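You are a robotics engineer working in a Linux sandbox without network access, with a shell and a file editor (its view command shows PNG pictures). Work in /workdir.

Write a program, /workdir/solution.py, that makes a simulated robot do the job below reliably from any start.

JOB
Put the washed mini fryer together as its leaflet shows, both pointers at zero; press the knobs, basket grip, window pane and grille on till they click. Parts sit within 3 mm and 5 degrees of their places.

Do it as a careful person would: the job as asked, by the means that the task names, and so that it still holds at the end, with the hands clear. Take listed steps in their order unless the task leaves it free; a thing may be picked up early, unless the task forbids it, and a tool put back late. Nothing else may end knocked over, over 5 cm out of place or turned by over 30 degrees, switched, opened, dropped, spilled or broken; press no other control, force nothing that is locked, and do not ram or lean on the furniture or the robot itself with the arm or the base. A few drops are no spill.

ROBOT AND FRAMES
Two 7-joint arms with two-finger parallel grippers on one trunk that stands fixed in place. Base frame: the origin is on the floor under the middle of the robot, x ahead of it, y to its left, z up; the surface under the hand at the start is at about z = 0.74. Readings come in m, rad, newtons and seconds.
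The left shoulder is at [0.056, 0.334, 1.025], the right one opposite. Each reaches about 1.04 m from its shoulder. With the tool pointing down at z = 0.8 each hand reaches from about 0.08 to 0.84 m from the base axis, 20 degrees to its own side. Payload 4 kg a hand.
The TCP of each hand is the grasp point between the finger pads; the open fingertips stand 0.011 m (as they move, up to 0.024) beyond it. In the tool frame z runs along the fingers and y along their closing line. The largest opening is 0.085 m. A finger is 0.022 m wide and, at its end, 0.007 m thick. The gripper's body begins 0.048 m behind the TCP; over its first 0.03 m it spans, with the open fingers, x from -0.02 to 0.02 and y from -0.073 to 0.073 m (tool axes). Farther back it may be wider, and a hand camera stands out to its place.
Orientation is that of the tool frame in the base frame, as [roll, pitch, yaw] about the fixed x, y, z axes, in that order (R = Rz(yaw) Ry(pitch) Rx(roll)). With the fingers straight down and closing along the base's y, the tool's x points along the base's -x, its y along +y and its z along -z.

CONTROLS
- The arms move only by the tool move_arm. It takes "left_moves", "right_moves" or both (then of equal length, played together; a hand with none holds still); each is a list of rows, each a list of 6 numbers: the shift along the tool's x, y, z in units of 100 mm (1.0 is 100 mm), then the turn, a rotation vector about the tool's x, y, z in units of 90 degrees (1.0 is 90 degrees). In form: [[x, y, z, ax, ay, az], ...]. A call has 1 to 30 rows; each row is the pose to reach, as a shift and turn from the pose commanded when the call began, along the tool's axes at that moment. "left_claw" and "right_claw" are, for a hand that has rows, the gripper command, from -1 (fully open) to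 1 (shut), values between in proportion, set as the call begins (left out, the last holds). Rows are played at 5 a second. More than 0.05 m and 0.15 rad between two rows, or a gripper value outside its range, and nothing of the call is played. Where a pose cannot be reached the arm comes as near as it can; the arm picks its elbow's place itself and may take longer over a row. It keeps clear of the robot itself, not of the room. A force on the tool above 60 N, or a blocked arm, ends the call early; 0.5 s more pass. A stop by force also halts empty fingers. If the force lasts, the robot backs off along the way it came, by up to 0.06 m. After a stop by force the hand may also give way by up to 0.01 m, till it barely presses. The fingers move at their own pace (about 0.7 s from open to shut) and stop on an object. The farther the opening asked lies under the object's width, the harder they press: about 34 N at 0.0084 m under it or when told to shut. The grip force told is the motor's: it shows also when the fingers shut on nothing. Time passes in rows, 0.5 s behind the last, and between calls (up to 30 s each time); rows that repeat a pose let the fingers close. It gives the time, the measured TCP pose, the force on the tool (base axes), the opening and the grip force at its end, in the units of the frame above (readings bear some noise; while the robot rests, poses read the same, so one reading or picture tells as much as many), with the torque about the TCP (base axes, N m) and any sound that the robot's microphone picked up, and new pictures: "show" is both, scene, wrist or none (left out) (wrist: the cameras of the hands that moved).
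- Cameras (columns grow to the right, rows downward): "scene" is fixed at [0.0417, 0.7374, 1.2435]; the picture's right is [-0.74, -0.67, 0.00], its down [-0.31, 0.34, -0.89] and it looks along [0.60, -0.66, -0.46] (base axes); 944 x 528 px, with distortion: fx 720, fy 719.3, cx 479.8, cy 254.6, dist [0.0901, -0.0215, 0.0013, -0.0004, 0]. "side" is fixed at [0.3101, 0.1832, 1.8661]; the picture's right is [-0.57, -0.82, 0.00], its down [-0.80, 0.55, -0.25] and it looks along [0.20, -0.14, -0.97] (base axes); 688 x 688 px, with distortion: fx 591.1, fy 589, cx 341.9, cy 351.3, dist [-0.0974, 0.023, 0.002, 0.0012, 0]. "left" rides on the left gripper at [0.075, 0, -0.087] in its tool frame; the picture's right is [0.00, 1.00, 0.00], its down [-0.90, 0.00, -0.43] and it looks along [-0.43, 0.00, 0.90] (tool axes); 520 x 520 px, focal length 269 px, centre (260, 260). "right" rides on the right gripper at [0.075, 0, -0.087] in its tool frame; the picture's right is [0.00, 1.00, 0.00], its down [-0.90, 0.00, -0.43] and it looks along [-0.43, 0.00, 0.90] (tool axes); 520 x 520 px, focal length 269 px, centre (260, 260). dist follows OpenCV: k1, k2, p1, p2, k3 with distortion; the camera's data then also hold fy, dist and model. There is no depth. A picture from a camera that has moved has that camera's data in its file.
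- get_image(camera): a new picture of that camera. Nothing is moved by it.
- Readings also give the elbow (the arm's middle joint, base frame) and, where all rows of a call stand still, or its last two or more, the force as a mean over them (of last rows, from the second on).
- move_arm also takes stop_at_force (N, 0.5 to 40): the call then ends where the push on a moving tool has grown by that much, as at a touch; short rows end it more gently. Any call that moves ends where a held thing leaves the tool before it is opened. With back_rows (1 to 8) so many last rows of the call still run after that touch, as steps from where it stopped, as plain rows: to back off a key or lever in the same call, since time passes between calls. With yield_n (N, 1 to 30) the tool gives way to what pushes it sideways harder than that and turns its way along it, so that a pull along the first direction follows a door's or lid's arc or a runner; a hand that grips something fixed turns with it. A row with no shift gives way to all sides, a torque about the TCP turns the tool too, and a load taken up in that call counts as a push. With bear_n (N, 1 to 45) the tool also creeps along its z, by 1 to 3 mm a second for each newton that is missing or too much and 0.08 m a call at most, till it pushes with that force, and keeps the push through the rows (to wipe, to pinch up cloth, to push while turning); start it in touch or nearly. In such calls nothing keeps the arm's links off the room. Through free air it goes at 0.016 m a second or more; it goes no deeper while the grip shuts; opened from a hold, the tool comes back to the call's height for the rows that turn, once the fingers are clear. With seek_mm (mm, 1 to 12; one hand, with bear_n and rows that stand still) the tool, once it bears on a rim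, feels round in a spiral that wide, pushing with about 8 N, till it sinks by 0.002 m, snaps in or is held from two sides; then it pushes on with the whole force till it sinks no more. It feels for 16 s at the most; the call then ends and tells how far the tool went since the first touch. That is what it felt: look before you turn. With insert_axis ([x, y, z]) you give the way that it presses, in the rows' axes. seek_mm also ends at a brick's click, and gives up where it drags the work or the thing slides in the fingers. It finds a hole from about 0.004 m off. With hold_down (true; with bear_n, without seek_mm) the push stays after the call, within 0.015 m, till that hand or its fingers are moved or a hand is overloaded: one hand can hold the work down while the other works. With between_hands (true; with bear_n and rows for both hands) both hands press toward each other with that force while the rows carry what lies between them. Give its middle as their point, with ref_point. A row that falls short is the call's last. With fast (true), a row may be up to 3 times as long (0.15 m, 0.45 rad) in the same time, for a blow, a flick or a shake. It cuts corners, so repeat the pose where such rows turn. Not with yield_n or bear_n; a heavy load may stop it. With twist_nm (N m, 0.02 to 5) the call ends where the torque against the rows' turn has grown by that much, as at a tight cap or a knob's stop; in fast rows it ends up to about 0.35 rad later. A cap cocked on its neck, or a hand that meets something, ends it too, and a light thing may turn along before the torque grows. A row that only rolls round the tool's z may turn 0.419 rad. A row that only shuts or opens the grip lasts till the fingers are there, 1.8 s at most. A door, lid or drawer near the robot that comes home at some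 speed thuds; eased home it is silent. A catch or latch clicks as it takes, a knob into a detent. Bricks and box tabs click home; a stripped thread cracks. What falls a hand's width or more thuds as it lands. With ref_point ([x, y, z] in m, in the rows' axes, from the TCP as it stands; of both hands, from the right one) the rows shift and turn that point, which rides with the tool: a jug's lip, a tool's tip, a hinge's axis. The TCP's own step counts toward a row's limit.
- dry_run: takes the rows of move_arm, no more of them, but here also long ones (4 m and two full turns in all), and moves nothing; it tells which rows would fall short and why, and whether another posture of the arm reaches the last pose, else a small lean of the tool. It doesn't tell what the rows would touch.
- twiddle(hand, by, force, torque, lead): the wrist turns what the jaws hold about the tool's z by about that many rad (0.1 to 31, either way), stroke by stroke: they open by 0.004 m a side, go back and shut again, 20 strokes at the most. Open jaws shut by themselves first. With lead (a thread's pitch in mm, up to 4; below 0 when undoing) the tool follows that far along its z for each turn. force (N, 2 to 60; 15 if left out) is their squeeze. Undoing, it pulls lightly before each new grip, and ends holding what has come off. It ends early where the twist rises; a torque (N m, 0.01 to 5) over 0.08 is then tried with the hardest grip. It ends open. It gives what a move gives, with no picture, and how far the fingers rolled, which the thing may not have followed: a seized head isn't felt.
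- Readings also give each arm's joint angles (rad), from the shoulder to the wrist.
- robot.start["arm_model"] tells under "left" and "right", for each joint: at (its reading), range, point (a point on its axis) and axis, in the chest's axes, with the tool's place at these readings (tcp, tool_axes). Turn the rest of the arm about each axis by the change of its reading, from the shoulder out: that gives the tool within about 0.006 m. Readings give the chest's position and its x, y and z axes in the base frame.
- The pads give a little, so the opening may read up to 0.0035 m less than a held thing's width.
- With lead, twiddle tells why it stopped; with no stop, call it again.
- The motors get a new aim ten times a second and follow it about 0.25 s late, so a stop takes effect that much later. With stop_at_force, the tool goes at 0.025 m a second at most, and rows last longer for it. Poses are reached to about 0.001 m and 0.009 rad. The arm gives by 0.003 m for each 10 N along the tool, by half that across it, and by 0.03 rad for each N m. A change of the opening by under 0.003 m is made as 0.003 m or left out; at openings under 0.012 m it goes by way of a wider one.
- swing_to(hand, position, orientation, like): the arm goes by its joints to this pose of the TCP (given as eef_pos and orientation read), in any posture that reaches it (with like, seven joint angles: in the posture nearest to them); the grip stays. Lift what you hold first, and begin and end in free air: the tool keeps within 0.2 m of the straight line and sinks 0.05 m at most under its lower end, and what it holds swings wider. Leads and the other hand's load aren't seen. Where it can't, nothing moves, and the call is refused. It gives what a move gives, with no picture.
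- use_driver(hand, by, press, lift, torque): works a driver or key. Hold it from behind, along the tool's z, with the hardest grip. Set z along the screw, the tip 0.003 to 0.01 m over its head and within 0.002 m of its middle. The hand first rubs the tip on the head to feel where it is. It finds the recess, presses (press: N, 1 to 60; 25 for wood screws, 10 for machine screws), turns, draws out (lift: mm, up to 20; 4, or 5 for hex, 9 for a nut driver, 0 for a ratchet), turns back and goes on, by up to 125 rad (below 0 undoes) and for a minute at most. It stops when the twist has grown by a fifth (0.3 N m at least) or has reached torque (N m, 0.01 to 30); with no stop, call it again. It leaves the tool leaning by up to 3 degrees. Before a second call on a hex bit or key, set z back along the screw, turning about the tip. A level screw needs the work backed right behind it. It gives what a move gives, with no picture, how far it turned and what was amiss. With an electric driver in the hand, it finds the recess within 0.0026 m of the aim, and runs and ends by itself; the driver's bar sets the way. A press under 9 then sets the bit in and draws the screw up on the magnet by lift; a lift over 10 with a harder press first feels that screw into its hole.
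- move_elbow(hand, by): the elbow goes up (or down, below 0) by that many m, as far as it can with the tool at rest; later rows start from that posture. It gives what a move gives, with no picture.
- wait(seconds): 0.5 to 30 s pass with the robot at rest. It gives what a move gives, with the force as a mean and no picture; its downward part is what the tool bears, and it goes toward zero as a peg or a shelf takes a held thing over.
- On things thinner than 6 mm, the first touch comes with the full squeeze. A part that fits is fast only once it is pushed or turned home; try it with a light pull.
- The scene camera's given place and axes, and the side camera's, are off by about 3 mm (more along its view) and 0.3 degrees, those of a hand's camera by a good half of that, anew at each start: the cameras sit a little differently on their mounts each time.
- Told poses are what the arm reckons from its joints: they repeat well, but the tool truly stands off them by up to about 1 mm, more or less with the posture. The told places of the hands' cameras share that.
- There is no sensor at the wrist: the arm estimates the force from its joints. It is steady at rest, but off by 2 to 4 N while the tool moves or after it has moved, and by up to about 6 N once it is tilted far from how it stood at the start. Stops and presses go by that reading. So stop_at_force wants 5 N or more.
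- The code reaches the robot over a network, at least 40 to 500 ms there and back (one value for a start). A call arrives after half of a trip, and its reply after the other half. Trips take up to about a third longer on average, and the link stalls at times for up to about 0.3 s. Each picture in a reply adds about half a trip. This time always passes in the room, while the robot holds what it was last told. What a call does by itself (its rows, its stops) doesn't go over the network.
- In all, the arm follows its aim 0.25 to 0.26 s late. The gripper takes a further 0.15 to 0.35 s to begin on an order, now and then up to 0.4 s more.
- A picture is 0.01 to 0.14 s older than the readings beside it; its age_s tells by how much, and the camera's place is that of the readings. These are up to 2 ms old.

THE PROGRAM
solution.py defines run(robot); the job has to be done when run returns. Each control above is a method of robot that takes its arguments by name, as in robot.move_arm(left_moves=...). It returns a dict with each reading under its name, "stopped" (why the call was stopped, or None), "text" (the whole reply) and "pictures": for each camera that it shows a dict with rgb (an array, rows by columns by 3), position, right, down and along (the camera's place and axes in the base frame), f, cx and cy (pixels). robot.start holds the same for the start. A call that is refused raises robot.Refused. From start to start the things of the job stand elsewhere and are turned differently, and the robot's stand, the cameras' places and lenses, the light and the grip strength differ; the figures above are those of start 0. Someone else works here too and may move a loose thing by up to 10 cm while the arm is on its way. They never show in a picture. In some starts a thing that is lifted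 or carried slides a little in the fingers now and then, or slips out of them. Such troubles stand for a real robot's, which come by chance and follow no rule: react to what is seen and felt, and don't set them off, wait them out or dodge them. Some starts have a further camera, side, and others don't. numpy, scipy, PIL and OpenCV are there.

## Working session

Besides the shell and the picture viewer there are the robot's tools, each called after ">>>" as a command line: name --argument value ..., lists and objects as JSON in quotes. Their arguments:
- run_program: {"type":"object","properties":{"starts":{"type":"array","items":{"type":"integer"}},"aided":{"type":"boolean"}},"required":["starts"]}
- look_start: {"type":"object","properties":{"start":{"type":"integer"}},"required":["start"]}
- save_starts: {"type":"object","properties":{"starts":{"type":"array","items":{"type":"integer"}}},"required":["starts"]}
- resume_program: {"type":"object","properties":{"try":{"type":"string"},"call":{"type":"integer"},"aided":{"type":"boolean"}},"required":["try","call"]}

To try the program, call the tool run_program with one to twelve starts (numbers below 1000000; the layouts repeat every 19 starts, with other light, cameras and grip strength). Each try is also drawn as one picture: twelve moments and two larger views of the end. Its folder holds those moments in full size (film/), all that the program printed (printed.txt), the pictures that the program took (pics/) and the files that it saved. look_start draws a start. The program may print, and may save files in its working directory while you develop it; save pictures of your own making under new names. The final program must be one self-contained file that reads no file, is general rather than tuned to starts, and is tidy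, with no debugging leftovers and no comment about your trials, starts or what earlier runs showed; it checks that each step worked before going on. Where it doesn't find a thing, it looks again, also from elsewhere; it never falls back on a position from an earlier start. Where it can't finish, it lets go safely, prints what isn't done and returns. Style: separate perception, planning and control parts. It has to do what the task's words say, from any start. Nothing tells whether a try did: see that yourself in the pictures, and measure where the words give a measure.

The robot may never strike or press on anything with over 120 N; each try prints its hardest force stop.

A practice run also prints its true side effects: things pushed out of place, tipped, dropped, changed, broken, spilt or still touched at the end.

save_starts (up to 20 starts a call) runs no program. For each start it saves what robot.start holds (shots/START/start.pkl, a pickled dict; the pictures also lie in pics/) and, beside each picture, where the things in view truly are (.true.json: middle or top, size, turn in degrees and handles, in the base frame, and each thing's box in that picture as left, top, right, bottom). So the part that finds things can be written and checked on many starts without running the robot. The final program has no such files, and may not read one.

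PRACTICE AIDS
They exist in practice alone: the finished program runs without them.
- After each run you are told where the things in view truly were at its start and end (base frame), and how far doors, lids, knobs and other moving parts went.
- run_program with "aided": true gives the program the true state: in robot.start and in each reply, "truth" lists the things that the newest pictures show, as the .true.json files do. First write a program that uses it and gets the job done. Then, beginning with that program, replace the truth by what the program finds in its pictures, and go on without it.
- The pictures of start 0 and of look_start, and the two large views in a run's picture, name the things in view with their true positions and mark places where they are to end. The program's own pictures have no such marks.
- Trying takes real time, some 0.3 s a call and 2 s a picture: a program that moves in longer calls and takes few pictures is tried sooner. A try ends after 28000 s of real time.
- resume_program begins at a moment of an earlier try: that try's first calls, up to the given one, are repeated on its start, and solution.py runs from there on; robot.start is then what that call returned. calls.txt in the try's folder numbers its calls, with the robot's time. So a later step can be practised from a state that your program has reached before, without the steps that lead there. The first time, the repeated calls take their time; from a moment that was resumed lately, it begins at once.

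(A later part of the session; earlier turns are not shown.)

```bash
cd /workdir; cat src/00_geometry* src/10_parts*
```

```text
"""Put the mini fryer together, part by part, in the order of its leaflet.

The parts are found in the hand cameras' pictures by fitting models of their edges.  Each is
gripped, checked in the fingers, lowered onto its seat by touch, pressed where it has to click
and then looked at again.  Lengths are in metres, except in the tables of the parts, which are
in millimetres; angles are in degrees.
"""
from dataclasses import dataclass, field, replace
from itertools import islice, product

import cv2
import numpy as np
from scipy import ndimage
from scipy.spatial.transform import Rotation

# ======================================================================================
# Geometry
# ======================================================================================

MM = 0.001
TABLE = 0.74
UP = np.array([0.0, 0.0, 1.0])
DOWN = np.diag([-1.0, 1.0, -1.0])       # fingers down, the camera on the robot's side


def turn(vector):
    """Rotation matrix of a rotation vector given in degrees."""
    return Rotation.from_rotvec(vector, degrees=True).as_matrix()


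def unit(vector):
    return vector / np.linalg.norm(vector)


def frame(position=(0, 0, 0), rotation=np.eye(3)):
    pose = np.eye(4)
    pose[:3, :3], pose[:3, 3] = rotation, position
    return pose


def level(x, y, z, yaw=0.0):
    return frame((x, y, z), turn(UP * yaw))


def inverse(pose):
    return frame(-pose[:3, :3].T @ pose[:3, 3], pose[:3, :3].T)


def carry(pose, points):
    return np.asarray(points) @ pose[:3, :3].T + pose[:3, 3]


def raised(pose, height):
    return frame(UP * height) @ pose


def swung(pose, point, vector):
    """The pose turned about a point by a rotation vector."""
    return frame(point, turn(vector)) @ frame(-point) @ pose


def yaw_of(pose):
    return np.degrees(np.arctan2(pose[1, 0], pose[0, 0]))


def tilt_of(pose):
    return np.degrees(np.arccos(np.clip(pose[2, 2], -1, 1)))


def wrapped(angle, period=360.0):
    return (angle + period / 2) % period - period / 2


def apart(first, second):
    """Distance and angle between two poses."""
    step = inverse(first) @ second
    return np.linalg.norm(step[:3, 3]), np.degrees(Rotation.from_matrix(step[:3, :3]).magnitude())


def between(first, second, share):
    step = inverse(first) @ second
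    vector = Rotation.from_matrix(step[:3, :3]).as_rotvec(degrees=True)
    return first @ frame(step[:3, 3] * share, turn(vector * share))


def tool_axes(spin, lean=(0.0, 0.0)):
    """Axes of a tool spun about the vertical, its fingers leaning out along the vector `lean`."""
    return turn((lean[1], -lean[0], 0.0)) @ turn(UP * spin) @ DOWN


def spin_and_lean(pose):
    """The reverse of tool_axes."""
    along = pose[:3, 2]
    out = np.linalg.norm(along[:2])
    lean = along[:2] / max(out, 1e-9) * np.degrees(np.arctan2(out, -along[2]))
    return yaw_of(turn((-lean[1], lean[0], 0.0)) @ pose[:3, :3] @ DOWN), lean


# ======================================================================================
# The gripper
# ======================================================================================

HANDS = ('left', 'right')
WIDEST = 0.085
FINGER_HALF_WIDTH = 0.011
FINGER_THICKNESS = 0.007
CAMERA_PLACE = np.array([0.075, 0.0, -0.0872])
CAMERA_AXES = turn((0, -25.5, 0)) @ np.array([[0.0, -1, 0], [1, 0, 0], [0, 0, 1]])


def finger_reach(gap):
    """How far the fingertips stand beyond the TCP; they swing forward as they shut."""
    return np.sqrt(0.0568 ** 2 - (0.03706 - (WIDEST - gap) / 2) ** 2) - 0.03203


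def finger_points(gap):
    """Points on the slim ends of the fingers, in the tool's frame."""
    return np.array([(x, side * (gap / 2 + out), finger_reach(gap) - back)
                     for x in (-FINGER_HALF_WIDTH, 0, FINGER_HALF_WIDTH) for side in (-1, 1)
                     for out in (0, FINGER_THICKNESS) for back in (0, 0.012, 0.024)])


def body_points(gap):
    """Points on the knuckles, the palm, the camera and the wrist, in the tool's frame."""
    tip, half = finger_reach(gap), gap / 2
    knuckles = [(x, side * y, z) for x in (-0.014, 0.014) for side in (-1, 1) for y, z in (
        (half + 0.016, tip - 0.038), (half + 0.031, tip - 0.050), (0.061 + half / 5, -0.064), (0.068, -0.088))]
    palm = list(product((-0.02, 0.02), (-0.02, 0.02), (-0.05,)))
    fittings = list(product((-0.07, 0.06, 0.10), (-0.025, 0, 0.025), (-0.08, -0.125)))
    wrist = [(radius * np.cos(a), radius * np.sin(a), z) for a in np.radians(range(0, 360, 45))
             for radius, z in ((0.04, -0.08), (0.045, -0.12), (0.05, -0.17), (0.05, -0.24), (0.05, -0.33))]
    return np.array(knuckles + palm + fittings + wrist + [(0.10, 0, -0.16)])


def hand_points(gap):
    return np.vstack([finger_points(gap), body_points(gap)])


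# ======================================================================================
# The parts
# ======================================================================================
# A part's frame lies in the middle of its underside and is turned as in the finished fryer,
# whose basket grip points along -x.

@dataclass(frozen=True)
class Grasp:
    tools: tuple            # the tool's pose in the part's frame; two of them for both hands
    width: float
    opening: float
    cost: float
    seats: bool             # the fingers leave room to set the part onto its seat


def pinches(places, width, opening, spins, rolls=(0,), slants=(0,), cost=0.0, seats=True):
    """Grasps whose fingertips come down to `places`, rolled about and slanted along their closing line."""
    grasps = []
    for spin, roll, slant in product(spins, sorted({s * r for r in rolls for s in (1, -1)}),
                                     sorted({s * r for r in slants for s in (1, -1)})):
        axes = tool_axes(spin) @ turn((slant, roll, 0))
        back = UP * FINGER_HALF_WIDTH * abs(np.sin(np.radians(roll))) - axes[:, 2] * finger_reach(width * MM)
        tools = tuple(frame(np.array(place) * MM + back, axes) for place in places)
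        grasps.append(Grasp(tools, width * MM, opening * MM, cost + abs(roll) + 2 * abs(slant), seats))
    return grasps


X, Y, Z = (1, 0, 0), (0, 1, 0), (0, 0, 1)


def flat_jaws(width, z, thickness):
    """The pinching lines of a flat part: across it, in the middle or near an end, and through its long edges."""
    return (*(((0, y, z), X, width) for y in (0, -30, 30)), *(((x, 0, z), Z, thickness) for x in (5 - width / 2, width / 2 - 5)))


@dataclass(frozen=True)
class Kind:
    boxes: tuple            # (x, y, length, breadth, bottom, top) of the blocks that enclose it
    grasps: tuple = ()
    period: float = 360.0   # it looks and fits the same after this turn
    entry: float = 0.0      # the height over its seat from which it has to come straight down
    slack: float = 2.5      # held this near to its seat's height, it is in
    press: tuple = ()       # (x, y, z, opening) for the fingertips, if it has to click
    perch: float = 0.0      # it may lie on a rack of about this height
    peek: tuple = (0, 0)    # held this far aside, it doesn't hide its seat from the camera
    jaws: tuple = ()        # (place, direction, width) of the lines along which it can be pinched however it lies
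    sag: float = 0.0        # held in one hand, its far side hangs this much lower
    two_faced: bool = False     # it is the same upside down

    @property
    def height(self):
        return max(box[5] for box in self.boxes) * MM

    @property
    def corners(self):
        return np.array([(x + a * length / 2, y + b * breadth / 2, z) for x, y, length, breadth, *ends in self.boxes
                         for a in (-1, 1) for b in (-1, 1) for z in ends]) * MM

    @property
    def middle(self):
        return (self.corners.min(axis=0) + self.corners.max(axis=0)) / 2

    def resting(self, tilt=(0, 0, 0)):
        """The pose in which it lies on the origin when it is tipped by a rotation vector."""
        rotation = turn(tilt)
        return frame(-np.append(rotation[:2] @ self.middle, (self.corners @ rotation[2]).min()), rotation)

    @property
    def underside(self):
        """Points all over the bottoms of the blocks."""
        return np.array([(x + a, y + b, bottom) for x, y, length, breadth, bottom, _ in self.boxes
                         for a in np.linspace(-length / 2, length / 2, 2 + int(length) // 30)
                         for b in np.linspace(-breadth / 2, breadth / 2, 2 + int(breadth) // 30)]) * MM


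ACROSS_X, ACROSS_Y = (90, 270), (180, 0)
PAD = Kind(
    boxes=((0, 0, 38, 82, 0, 7),), period=180, entry=16, slack=4.5, perch=12, two_faced=True,
    jaws=flat_jaws(38, 3.5, 7),
    grasps=(*pinches([(0, 0, 1.2)], 38, 52, ACROSS_X, (0, 5), (0, 3, 6)),
            *pinches([(0, 0, 2.6)], 38, 52, ACROSS_X, (0, 5), (3,), cost=4),
            *pinches([(0, 0, -2.5)], 82, 85, ACROSS_Y, (10, 15, 20, 25, 30), seats=False),
            *pinches([(0, 0, 0.8)], 82, 85, ACROSS_Y, (0, 5, 10, 15, 20, 25), cost=30, seats=False)))
KINDS = {
    'leaflet': Kind(boxes=tuple((7 * i, 0, 193 - 14 * i, 420, 0, 28 + 24 * i) for i in range(11))),
    'housing': Kind(boxes=((0, 0, 180, 150, 0, 120), (0, 0, 90, 178, 80, 108), (116, 0, 56, 88, 0, 75),
                           (-108, 0, 36, 38, 90, 127))),
    'pan': Kind(
        boxes=((0, 0, 188, 158, 0, 92),), period=180, entry=96, slack=14, sag=85,
        jaws=tuple(jaw for side in (-1, 1) for jaw in (((0, 73.5 * side, 79), Y, 11), ((88.5 * side, 0, 79), X, 11))),
        grasps=(*pinches([(0, 73.5, 71), (0, -73.5, 71)], 11, 30, ACROSS_Y, (10, 15, 20, 25, 30, 35, 40)),
                *pinches([(0, 73.5, 77), (0, -73.5, 77)], 11, 26, ACROSS_Y, (10, 15, 20, 25, 30), cost=12))),
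    'heater': Kind(
        boxes=((81.5, 0, 52, 112, 89, 128), (82, 0, 8, 64, 128, 137), (79, 0, 36, 80, 0, 89), (-53, 0, 110, 106, 0, 9),
               (16, 0, 28, 70, 0, 7), (40, 0, 32, 28, 0, 93)), entry=86, slack=3.5,
        jaws=(*(((81, y, 108), X, 52) for y in (0, -40, 40)), *(((79, y, 14), X, 35.5) for y in (0, -25, 25))),
        grasps=pinches([(82, 0, 99)], 52, 75, ACROSS_X, (0, 10, 16, 22, 28, 34))),
    'knob': Kind(
        boxes=((0, 0, 27, 11, 0, 17), (0, 0, 11, 27, 0, 17)), entry=10, slack=3.5, press=(2, 0, 16, 0),
        jaws=tuple(((0, 0, 8), turn(UP * angle)[0], 26) for angle in range(0, 180, 15)),
        grasps=(*pinches([(0, 0, 2.2)], 25.5, 42, ACROSS_Y, (0, 10, 16, 22, 28, 34)),
                *pinches([(0, 0, 2.2)], 25.5, 42, (160, 200, 140, 220, 125, 235, 55, 305), (0, 10, 16, 22, 28, 34), cost=6),
                *pinches([(0, 0, 4.5)], 25.5, 38, (125, 150, 180, 210, 235), (0, 12), (8,), seats=False))),
    'basket': Kind(
        boxes=((25, 0, 128, 114, 0, 59), (-64, 0, 50, 26, 50, 81), (-77.5, 0, 13, 12, 81, 93)), entry=76,
        jaws=(((-77.5, 0, 88), X, 13), ((-77.7, 0, 76), Y, 27), ((25, -55, 50), Y, 3), ((25, 55, 50), Y, 3), ((86, 0, 50), X, 3)),
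        grasps=pinches([(-77.5, 0, 82.7)], 13, 32, ACROSS_X, (0, 6, 12))),
    'grip': Kind(
        boxes=((0, 0, 104, 23, 0, 18),), entry=13, slack=3.5, press=(40, 0, 18, 0), peek=(30, 35),
        jaws=(((40, 0, 9), Y, 22), ((40, 0, 9), Z, 17), ((-15, 0, 10), Y, 20)),
        grasps=pinches([(40, 0, 3)], 22, 42, ACROSS_Y, (0, 8, 14, 20, 26, 32))),
    'cover': Kind(
        boxes=((0, 0, 188, 158, 0, 21), (0, 0, 13, 80, 21, 54), (51.5, 0, 46, 90, 21, 37)), entry=30,
        jaws=(((0, 0, 45), X, 13),),
        grasps=pinches([(0, 0, 38)], 13, 32, ACROSS_X, (0, 8, 14, 20, 26))),
    'pane': Kind(
        boxes=((0, 0, 50, 100, 0, 13),), period=180, entry=8, press=(0, 0, 12.5, 33),
        jaws=flat_jaws(50, 8, 10.5),
        grasps=pinches([(0, 0, 6)], 50, 66, ACROSS_X, (0, 6, 12), (0, 3))),
    'pale pad': PAD,
    'dark pad': PAD,
    'grille': Kind(
        boxes=((0, 0, 52, 96, 0, 11),), period=180, entry=11, slack=3.0, press=(0, 0, 11, 33),
        jaws=flat_jaws(52, 5.5, 11),
        grasps=(*pinches([(0, 0, 2.5)], 52, 68, ACROSS_X, (0, 6, 12, 18)),
                *pinches([(0, 0, 4)], 52, 68, ACROSS_X, (0, 6, 12), (4,)))),
}


@dataclass(eq=False)
class Part:
    name: str
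    kind_name: str
    host: 'Part' = None     # the part that it is fitted to
    place: tuple = (0, 0, 0)    # its seat in the host's frame
    pose: np.ndarray = None
    last: np.ndarray = None     # where it was before its pose got lost
    fitted: bool = False
    clicked: bool = False
    shunned: tuple = ()     # the tool's poses at which taking it has failed

    @property
    def kind(self):
        return KINDS[self.kind_name]

    @property
    def seat(self):
        return self.host.pose @ frame(np.array(self.place) * MM)

    @property
    def middle(self):
        return carry(self.pose, self.kind.middle)

    @property
    def corners(self):
        return carry(self.pose, self.kind.corners)

    @property
    def on_fryer(self):
        return self.corners[:, 2].min() > TABLE + 0.025

    @property
    def upset(self):
        return tilt_of(self.pose) > 10

    @property
    def steady(self):
        """Whether it lies on the table on one of its broad sides."""
        sides = 90 if self.kind.height > 0.015 else 180
        return abs(wrapped(tilt_of(self.pose), sides)) < 7 and self.corners[:, 2].min() < TABLE + 0.004

    def settle(self):
        """Take it to lie flat on the table, the right way up or upside down, if it very nearly does."""
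        top = self.pose[:3, 2]
        if abs(wrapped(tilt_of(self.pose), 180)) < (4 if self.upset else 2) and self.corners[:, 2].min() < TABLE + 0.0025:
            self.pose = swung(self.pose, self.middle, np.degrees(np.cross(top, UP * np.sign(top[2]))))
            self.pose = raised(self.pose, TABLE - self.corners[:, 2].min())

    def aversion(self, tool):
        """What it costs to try a grasp that is like some that have failed."""
        return 40 * sum(np.all(np.less(apart(tool, other), (0.008, 12))) for other in self.shunned)

    def lose(self):
        if self.pose is not None:
            self.last, self.pose = self.middle, None

    def distances(self, points):
        """How far each point lies outside its blocks; less than zero within them."""
        boxes, local = np.array(self.kind.boxes) * MM, carry(inverse(self.pose), points)[:, None]
        out = np.dstack([abs(local[..., :2] - boxes[:, :2]) - boxes[:, 2:4] / 2,
                         np.maximum(boxes[:, 4] - local[..., 2], local[..., 2] - boxes[:, 5])])
        return (np.linalg.norm(np.maximum(out, 0), axis=2) + np.minimum(out.max(axis=2), 0)).min(axis=1)

    def alike(self, pose):
        """The poses in which it looks and fits as in this one."""
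        return [pose @ level(0, 0, 0, yaw) for yaw in np.arange(0, 360, self.kind.period)]

    def turned_like(self, pose, model):
        return min(self.alike(pose), key=lambda other: apart(other, model)[1])

    def seats(self):
        return self.alike(self.seat)

    def nearest_seat(self):
        return self.turned_like(self.seat, self.pose)


def fryer_parts():
    """The housing and what is fitted to it, in the order of the leaflet's steps."""
    housing = Part('housing', 'housing', fitted=True)
    pan = Part('oil pan', 'pan', housing, (0, 0, 31))
    heater = Part('heating unit', 'heater', pan, (41.6, 0, 9))
    basket = Part('basket', 'basket', pan, (-34, 0, 18))
    cover = Part('cover', 'cover', pan, (0, 0, 85))
    return [housing, pan, heater,
            Part('temperature knob', 'knob', heater, (82.1, -28, 128)),
            Part('timer knob', 'knob', heater, (82.1, 28, 128)),
            basket,
            Part('basket grip', 'grip', basket, (-117.3, 0, 82)),
            cover,
            Part('window pane', 'pane', cover, (-48.2, 0, 18)),
            Part('grease filter pad', 'pale pad', cover, (51.5, 0, 22)),
            Part('charcoal filter pad', 'dark pad', cover, (51.5, 0, 29)),
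            Part('grille', 'grille', cover, (51.5, 0, 28))]
```

```bash
cd /workdir; cat src/50_job*
```

```text
# ======================================================================================
# The job: getting about and looking
# ======================================================================================

CRUISE = 0.97           # an empty hand crosses the table at least this high
OVERVIEW = 0.38
SURVEY = ((0.52, 0.25), (0.76, 0.26), (0.66, -0.05), (0.78, -0.33), (0.54, -0.32), (0.42, -0.05))


class Scout:
    """Moves the empty hands about and keeps track of where the things are."""

    def __init__(self, robot):
        self.driver = Driver(robot)
        self.arms = {hand: Arm(hand, robot.start) for hand in HANDS}
        self.mounts = {}
        self.parts = fryer_parts()
        self.things = self.parts + [Part('leaflet', 'leaflet')]

    def go_along(self, hand, route, **options):
        """Follow a route; beside the wall, the elbow is brought back up as the hand's spin swings it out."""
        arm = self.arms[hand]
        legs = [[]]
        for tool in route:
            if legs[-1] and arm.elbow(tool)[1] < SIDE_WALL + 0.25 and apart(legs[-1][0], tool)[1] > 22:
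                legs.append([])
            legs[-1].append(tool)
        for leg in legs:
            if not self.driver.move({hand: leg}, **options):
                return False
            if self.driver.elbow(hand)[1] < min(SIDE_WALL + 0.15, arm.elbow(leg[-1])[1] - 0.025):
                self.driver.call('move_elbow', hand=hand, by=0.05)
        return True

    def travel(self, hand, goal, gap=WIDEST, alone=True):
        """Take an empty hand to a pose; the end of the way into a tight place is gone by feel."""
        if alone:
            self.park(HANDS[hand == 'left'])
        arm, start, room = self.arms[hand], self.driver.aims[hand], Room(self.things)
        far = np.linalg.norm((goal - start)[:2, 3]) > 0.15
        points = hand_points(max(gap, self.driver.gap(hand)))
        route = plan_route(room, [(arm, np.eye(4))], start, goal, points, lowest=CRUISE if far else 0.0)
        tight = room.clearance(carry(goal, points), table=False) < 0.015
        if not (self.go_along(hand, route[:-1] if tight else route, gap=gap)
                and (not tight or self.driver.move({hand: [goal]}, step=0.01, touch=15))):
            raise Setback(f'the {hand} arm was stopped on its way')

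    def park(self, hand):
        arm = self.arms[hand]
        if apart(self.driver.aims[hand], arm.home)[0] > 0.02:
            self.travel(hand, arm.home, alone=False)
        if np.linalg.norm(self.driver.elbow(hand) - arm.elbow(arm.home)) > 0.09:
            self.driver.swing(hand, arm.home, arm.joints(arm.home))

    def rise(self, hands, height):
        paths = {}
        for hand in hands:
            top = raised(self.driver.aims[hand], height)
            paths[hand] = [frame(self.arms[hand].drawn_in(top)) @ top]
        self.driver.move(paths)

    def prepare(self):
        """Bring the arms into their working posture and find out how the cameras sit on the hands."""
        for hand, arm in self.arms.items():
            self.driver.swing(hand, arm.home, arm.joints(arm.home))
        for hand, arm in self.arms.items():
            for spin in (0, 40, -40):
                if hand not in self.mounts:
                    self.driver.move({hand: [arm.home @ level(0, 0, 0, spin)]}, gap=WIDEST)
                    mount = calibrate_mount(self.driver.photograph(hand))
                    self.mounts.update({} if mount is None else {hand: mount})

    def look(self, hand):
        picture = Picture(self.driver.photograph(hand), self.mounts.get(hand, TOLD_MOUNT), self.driver.gap(hand))
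        self.driver.aims[hand] = picture.tool
        return picture

    def look_at(self, target, distance, earlier=()):
        """A list with one picture of the target from a new side, or with none if there is no such view."""
        view = plan_view(Room(self.things), self.arms, np.array(target), distance, [picture.tool for picture in earlier])
        if view is None:
            return []
        self.travel(*view)
        return [self.look(view[0])]

    def look_twice(self, target, distance):
        first = self.look_at(target, distance)
        return first + self.look_at(target, distance * 1.05, first)

    def survey(self):
        """Look over the whole table for the things, and again from other sides for those not found."""
        earlier = {spot: [] for spot in SURVEY}
        for _ in range(2):
            missing = [thing for kind in SHAPES for thing in self.things if thing.kind_name == kind and thing.pose is None]
            if missing:
                earlier = {spot: self.look_at((*spot, TABLE), OVERVIEW, earlier[spot]) for spot in SURVEY}
                for thing in missing:
                    sightings = search(thing, sum(earlier.values(), []), self.things, BENCH, [thing.kind.resting()], on_table(thing))
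                    thing.pose = sightings[0].pose if sightings else None

    def inspect(self, part):
        """Measure a part from close by; whether it was where it was thought to be."""
        target, distance = close_up(part)
        pictures, found = [], None
        for zoom in (1.0, 1.2):
            pictures += self.look_at(target, zoom * distance, pictures)
            found = pictures and measure(part, pictures, self.things)
            if found:
                part.pose, changed = found
                if not changed:
                    break
        if found and part.on_fryer:
            self.check_host(part, pictures[-1])
        return bool(found)

    def guesses_nearby(self, part):
        if part.last is not None:
            pictures = self.look_twice((*part.last[:2], TABLE + 0.03), OVERVIEW)
            yield from guess_poses(part, pictures, self.things, around(part.last, 0.25))

    def guesses_anywhere(self, part):
        pictures = [picture for spot in SURVEY for picture in self.look_twice((*spot, TABLE), OVERVIEW)]
        yield from search(part, pictures, self.things, BENCH, rests_of(part.kind, 90), on_table(part), 0.2)

    def find(self, part):
        """Look farther and farther afield for a lost part and check the likely places from close by."""
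        checked, sightings = [], []

        def is_new(guess):
            return all(np.linalg.norm(carry(guess.pose, part.kind.middle) - place) > 0.025 for place in checked)

        for guesses in (self.guesses_nearby, self.guesses_anywhere):
            for guess in islice(filter(is_new, guesses(part)), 5):
                part.pose = guess.pose
                checked.append(part.middle)
                sightings += how_it_lies(part, self.look_twice(*close_up(part)), self.things)
                if sightings and merit(part, sightings[-1]) > 0.06:
                    return sightings[-1].pose
        return max(sightings, key=lambda sighting: merit(part, sighting)).pose if sightings else None

    def locate(self, part):
        if part.pose is None or not self.inspect(part):
            part.lose()
            part.pose = self.find(part)
        if part.pose is None:
            raise NotFound(f'the {part.name} is not to be seen')
        part.settle()

    def check_host(self, part, picture):
        """Measure what the part is fitted to once more, in the picture that shows the part."""
        host = part.host
        if share_in_view(host, picture, self.things) > GLIMPSE:
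            sighting = follow(host, [picture], self.things, host.pose, (1.5, 1.5, 0.3, 0.1, 0.1, 0.7))
            if sighting.support > 0.55:
                host.pose = sighting.pose
            elif sighting.support < 0.4:
                raise Setback(f'the {host.name} is not where it was')

    def locate_fryer(self):
        """Measure the fryer by the uppermost of its big parts; the others go along with that."""
        fitted = [part for part in self.parts if part.fitted]
        anchor = [part for part in fitted if part.kind_name in ('housing', 'pan', 'cover')][-1]
        before, loose = anchor.pose, [thing for thing in self.things if not thing.fitted]
        if not self.inspect_alone(anchor):
            pictures = self.look_at(before[:3, 3], OVERVIEW)
            found = search(anchor, pictures, loose, around(before[:3, 3], TILE), [anchor.kind.resting()], [before[2, 3] - TABLE])
            if not found:
                raise Setback('the fryer is not to be seen')
            anchor.pose = anchor.turned_like(found[0].pose, before)
        for part in fitted:
            if part is not anchor:
                part.pose = anchor.pose @ inverse(before) @ part.pose

    def inspect_alone(self, part):
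        pictures = self.look_at(carry(part.pose, UP * part.kind.height), 0.28)
        sighting = pictures and confirm(part, pictures, self.things, follow(part, pictures, self.things, part.pose), 0.08)
        if sighting:
            part.pose = sighting.pose
        return bool(sighting)


# ======================================================================================
# The job: handling
# ======================================================================================

TRIES = 16
CLICK_FORCE = 30.0
# Where the pan is tried in turn if it catches on the housing's rim:
NUDGES = ((0, 0), (0, -2.5), (0, 2.5), (2.5, 0), (-2.5, 0), (2, -2), (-2, 2), (2, 2), (-2, -2))


class Assembly(Scout):
    hold = None

    def lower(self, goals):
        """Go down slowly; how far above the goal a touch has ended it."""
        for _ in range(3):
            before = min(self.driver.pose(hand)[2, 3] for hand in goals)
            if self.driver.move({hand: [goal] for hand, goal in goals.items()}, step=0.004, touch=7):
                return 0.0
            if self.hold:
                self.check_grip()
            short = max(self.driver.pose(hand)[2, 3] - goal[2, 3] for hand, goal in goals.items())
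            if short < 0.005 or before - min(self.driver.pose(hand)[2, 3] for hand in goals) < 0.001:
                break
        return short

    def shift(self, tools):
        if not self.driver.move({hand: [tool] for hand, tool in tools.items()}):
            raise Setback('a hand was stopped')

    def take(self, hold):
        part = hold.part
        part.shunned += (part.pose @ hold.tools[0],)
        tips = carry(part.pose @ hold.tools[0], finger_points(hold.grasp.opening))[:, 2].min()
        hover = part.corners[:, 2].max() - tips + 0.03
        for hand, tool in hold.above(hover).items():
            elbow_room = frame((0, 0.05 * self.arms[hand].side * (len(hold.hands) - 1), 0))
            self.travel(hand, elbow_room @ tool, hold.grasp.opening, alone=len(hold.hands) == 1)
        if len(hold.hands) == 2:
            self.shift(hold.above(hover))
        for _ in range(3):
            views = [[self.look(hand)] for hand in hold.hands]
            sightings = [confirm(part, view, self.things, follow(part, view, self.things, part.pose), 0.1 + 0.1 * part.upset)
                         for view in views]
            if not all(sightings):
                raise Setback(f'the {part.name} has moved')
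            distance, angle = apart(part.pose, sightings[0].pose)
            part.pose = between(sightings[0].pose, sightings[-1].pose, 0.5)
            if distance < 0.003 and angle < 3:
                break
            self.shift(hold.above(hover))
        self.shift(hold.above(hover - 0.02))
        if self.lower(hold.above(0)) > (0.002 if hold.grasp.seats else 0.003):
            raise Setback(f'the fingers met something above the {part.name}')
        self.driver.grip(hold.hands, 0)
        self.hold, hold.origin = hold, part.pose
        self.check_grip()
        part.shunned = part.shunned[:-1]

    def check_grip(self):
        hold = self.hold
        hold.part.pose = self.driver.pose(hold.hands[0]) @ inverse(hold.tools[0])
        if any(abs(self.driver.gap(hand) - hold.grasp.width) > 0.004 for hand in hold.hands):
            raise Setback(f'the {hold.part.name} is not in the fingers')

    def check_hold(self):
        """Look whether the part has slid in the fingers; the picture is returned."""
        hold = self.hold
        self.check_grip()
        picture = self.look(hold.hands[0])
        hold.part.pose = picture.tool @ inverse(hold.tools[0])
        if len(hold.hands) == 1:
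            sighting = gauge(hold.part, picture)
            distance, angle = apart(sighting.pose, hold.part.pose)
            if sighting.support < 0.3:
                raise Setback(f'the {hold.part.name} sits askew in the fingers')
            if sighting.support > 0.55 and (distance > 0.002 or angle > 2):
                hold.part.pose, hold.tools = sighting.pose, (inverse(sighting.pose) @ picture.tool,)
        return picture

    def convey(self, pose, via=(), sag=0.0):
        """Carry the held part to this pose."""
        hold = self.hold
        hold.lifted = True
        self.rise(hold.hands, 0.025)
        self.check_grip()
        into_tool = inverse(hold.tools[0])
        carriers = [(self.arms[hand], into_tool @ tool) for hand, tool in zip(hold.hands, hold.tools)]
        points = np.vstack([carry(into_tool, np.vstack([hold.part.kind.corners, hold.part.kind.underside - UP * sag]))]
                           + [carry(offset, hand_points(hold.grasp.width)) for _, offset in carriers])
        room = Room([thing for thing in self.things if thing is not hold.part])
        route = plan_route(room, carriers, self.driver.aims[hold.hands[0]], pose @ hold.tools[0], points,
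                           [station @ hold.tools[0] for station in via])
        if len(hold.hands) == 1:
            arrived = self.go_along(hold.hands[0], route, step=0.03)
        else:
            arrived = self.driver.move({hand: [tool @ offset for tool in route]
                                        for hand, (_, offset) in zip(hold.hands, carriers)}, step=0.03)
        self.check_grip()
        if not arrived:
            raise Setback(f'the {hold.part.name} was stopped on its way')

    def release(self):
        hold, self.hold = self.hold, None
        spare = max(0.006, 0.4 * (hold.grasp.opening - hold.grasp.width))
        self.driver.grip(hold.hands, hold.grasp.width + spare)
        if hold.part.upset:
            self.driver.move({hand: [self.driver.aims[hand] @ frame((0, 0, -0.06))] for hand in hold.hands})
        self.rise(hold.hands, 0.055)

    def set_down(self, pose):
        hold = self.hold
        part = hold.part
        if part.kind.sag and len(hold.hands) == 1:
            pose = self.lay_down(roomiest(self.things, part, pose))
        else:
            self.convey(raised(pose, 0.03))
            self.lower(hold.at(raised(pose, -0.002)))
        self.check_grip()
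        self.release()
        part.pose = pose
        if part.upset and not part.steady:
            part.lose()

    def lay_down(self, pose):
        """Set down a part that hangs from one hand: onto its far edge, then drawing the near one down and back."""
        hold = self.hold
        sag = hold.part.kind.sag * MM
        back = unit(((pose @ hold.tools[0])[:3, 3] - carry(pose, hold.part.kind.middle)) * (1, 1, 0))
        pose = frame(-0.02 * back) @ pose
        self.convey(raised(pose, 0.03 + sag), sag=sag)
        height = self.lower(hold.at(pose))
        pose = frame(0.9 * height * back) @ pose
        self.driver.move({hand: [tool] for hand, tool in hold.at(raised(pose, 0.003)).items()}, step=0.008)
        return pose

    def is_down(self, seat):
        self.check_grip()
        return self.hold.part.pose[2, 3] - seat[2, 3] <= self.hold.part.kind.slack * MM

    def insert(self):
        hold = self.hold
        part, hand = hold.part, hold.hands[0]
        entry = part.kind.entry * MM
        aside = level(*np.array(part.kind.peek) * MM, entry + 0.012)
        self.convey(hold.goal @ aside, plan_approach(part, hold.goal @ aside))
        self.driver.snapped = False
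        for nudge in NUDGES if len(hold.hands) == 2 else NUDGES[:1] * 3:
            picture = self.check_hold()
            picture.mask(part.pose, part.kind.corners.reshape(-1, 8, 3))
            self.check_host(part, picture)
            seat = frame(np.append(nudge, 0) * MM) @ part.nearest_seat()
            self.driver.move({hand: [hold.at(raised(seat, entry + height))[hand] for height in (0.012, 0.004)] for hand in hold.hands})
            self.lower(hold.at(raised(seat, -0.003)))
            if len(hold.hands) == 1 and not self.is_down(seat):
                self.check_hold()
                for seek in (None, 3):
                    if not self.is_down(seat):
                        self.driver.bear(hand, 8, seek=seek)
            if self.is_down(seat):
                break
            self.shift(hold.at(raised(seat, entry + 0.016)))
            self.shift(hold.at(seat @ aside))
        else:
            raise Setback(f'the {part.name} does not go in')
        if part.kind.press:
            self.push_home(part, hand)
        self.release()
        part.pose = seat

    def push_home(self, part, hand):
        if not self.driver.snapped:
            for force in (0.75 * CLICK_FORCE, CLICK_FORCE):
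                if not self.driver.snapped:
                    self.driver.bear(hand, force)
            self.driver.bear(hand, 5)
        part.clicked = self.driver.snapped

    def press(self, part):
        """Press a part that lies on its seat with the fingertips."""
        plan = plan_press(self.things, self.arms, part)
        if plan is None:
            raise Setback(f'the {part.name} cannot be pressed')
        hand, gap, tool = plan
        self.travel(hand, raised(tool, 0.02), gap)
        self.driver.snapped = False
        self.lower({hand: raised(tool, -0.003)})
        self.push_home(part, hand)
        self.rise([hand], 0.04)

    def rake(self, part):
        plan = plan_rake(self.things, self.arms, part)
        if plan is None:
            raise Setback(f'the {part.name} is out of reach')
        hand, gap, start, end = plan
        self.travel(hand, raised(start, 0.03), gap)
        if self.lower({hand: start}) < 0.003:
            self.driver.move({hand: [end, between(end, start, 0.1)]}, step=0.012)
            part.pose = frame(0.85 * (end - start)[:3, 3]) @ part.pose
        self.rise([hand], 0.04)

    def drag(self, part):
        racked = part.kind.perch and not part.upset and not part.steady and not part.on_fryer
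        plan = None if racked else plan_drag(self.things, self.arms, part)
        if plan is None:
            raise NotFound(f'there is no way to the {part.name}')
        hand, tool, pull = plan
        self.travel(hand, raised(tool, np.ptp(part.corners[:, 2]) + 0.02), 0)
        self.lower({hand: tool})
        self.driver.bear(hand, 6, pull=pull)
        self.rise([hand], 0.04)
        part.pose = frame(pull) @ part.pose

    def bring(self, part):
        """Take the part to its seat or, if no grasp allows that, to a better place."""
        plan = self.things, self.arms, part
        part.clicked = False
        if not part.upset and (hold := plan_hold(*plan, part.pose, part.seats(), seating=True)):
            self.take(hold)
            self.insert()
        elif hold := plan_regrasp(*plan) or plan_righting(*plan):
            self.take(hold)
            self.set_down(hold.goal)
        elif part.upset or not plan_rake(*plan):
            self.drag(part)
        else:
            self.rake(part)

    def put_back(self):
        """Lay what is still in the fingers back where it was taken from."""
        hold = self.hold
        kept = {hand: tool for hand, tool in zip(hold.hands, hold.tools) if self.driver.gap(hand) > 0.002}
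        if not hold.lifted:
            self.release()
        elif not kept:
            self.hold = None
        else:
            lost = [hand for hand in hold.hands if hand not in kept]
            hold.hands, hold.tools = zip(*kept.items())
            hold.grasp = replace(hold.grasp, width=self.driver.gap(hold.hands[0]))
            for hand in lost:
                self.rise([hand], 0.03)
                self.park(hand)
            self.set_down(hold.origin)

    def recover(self, part):
        """Put down what is still held, lift the hands clear and make sure of the fryer."""
        for _ in range(4):
            try:
                if self.hold:
                    self.put_back()
                if not part.fitted:
                    part.lose()
                for hand in HANDS:
                    if self.driver.pose(hand)[2, 3] < CRUISE:
                        self.rise([hand], 0.04)
                if self.parts[0].pose is not None:
                    self.locate_fryer()
                return
            except Setback as setback:
                print(setback)

    def get_ready(self, housing):
        self.prepare()
        self.survey()
        self.locate(housing)
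        for part in self.parts:
            if part.pose is None:
                part.pose = self.find(part)
        return True

    def is_seated(self, part):
        distance, angle = apart(part.nearest_seat(), part.pose)
        return distance < 0.015 if part.clicked else distance < 0.003 and angle < 4

    def fit(self, part):
        """Take the next step with a part; whether it is now fitted."""
        self.locate(part)
        if not self.is_seated(part):
            self.bring(part)
        elif part.kind.press and not part.clicked:
            self.press(part)
        else:
            part.pose, part.fitted = part.turned_like(part.pose, part.seat), True
        return part.fitted

    def trim(self, grip):
        """Slide the basket back by its grip if the later steps have shifted it; whether it was in its place."""
        self.locate_fryer()
        if not self.inspect(grip):
            raise NotFound(f'the {grip.name} is not to be seen')
        wanted = grip.host.seat @ frame(np.array(grip.place) * MM)
        error = (inverse(wanted) @ grip.pose)[0, 3]
        if abs(error) < 0.0018:
            return True
        grip.host.pose = grip.pose @ frame(-np.array(grip.place) * MM)
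        hold = plan_hold(self.things, self.arms, grip, grip.pose, [grip.pose], seating=True)
        if hold is None:
            raise NotFound(f'there is no way to the {grip.name}')
        self.take(hold)
        self.shift(hold.at(frame(-error * wanted[:3, 0]) @ grip.pose))
        self.check_grip()
        self.release()
        return False

    def park_hands(self, _):
        for hand in HANDS:
            self.park(hand)
        return True

    def persist(self, step, part):
        """Repeat a step until it tells that it is done; whether it did."""
        tries = 0
        while tries < TRIES:
            try:
                if step(part):
                    return True
                tries += 1
            except Setback as setback:
                print(f'{setback}; trying again')
                tries += setback.weight
                self.recover(part)
        return False

    def run(self):
        housing, *loose = self.parts
        grip = next(part for part in loose if part.kind_name == 'grip')
        done = (self.persist(self.get_ready, housing) and all(self.persist(self.fit, part) for part in loose)
                and self.persist(self.trim, grip))
        self.persist(self.park_hands, housing)
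        undone = [f'fitting the {part.name}' for part in loose if not part.fitted] or ["checking the basket's place"]
        print('The fryer is put together.' if done else 'Not done: ' + ', '.join(undone))


def run(robot):
    Assembly(robot).run()
```

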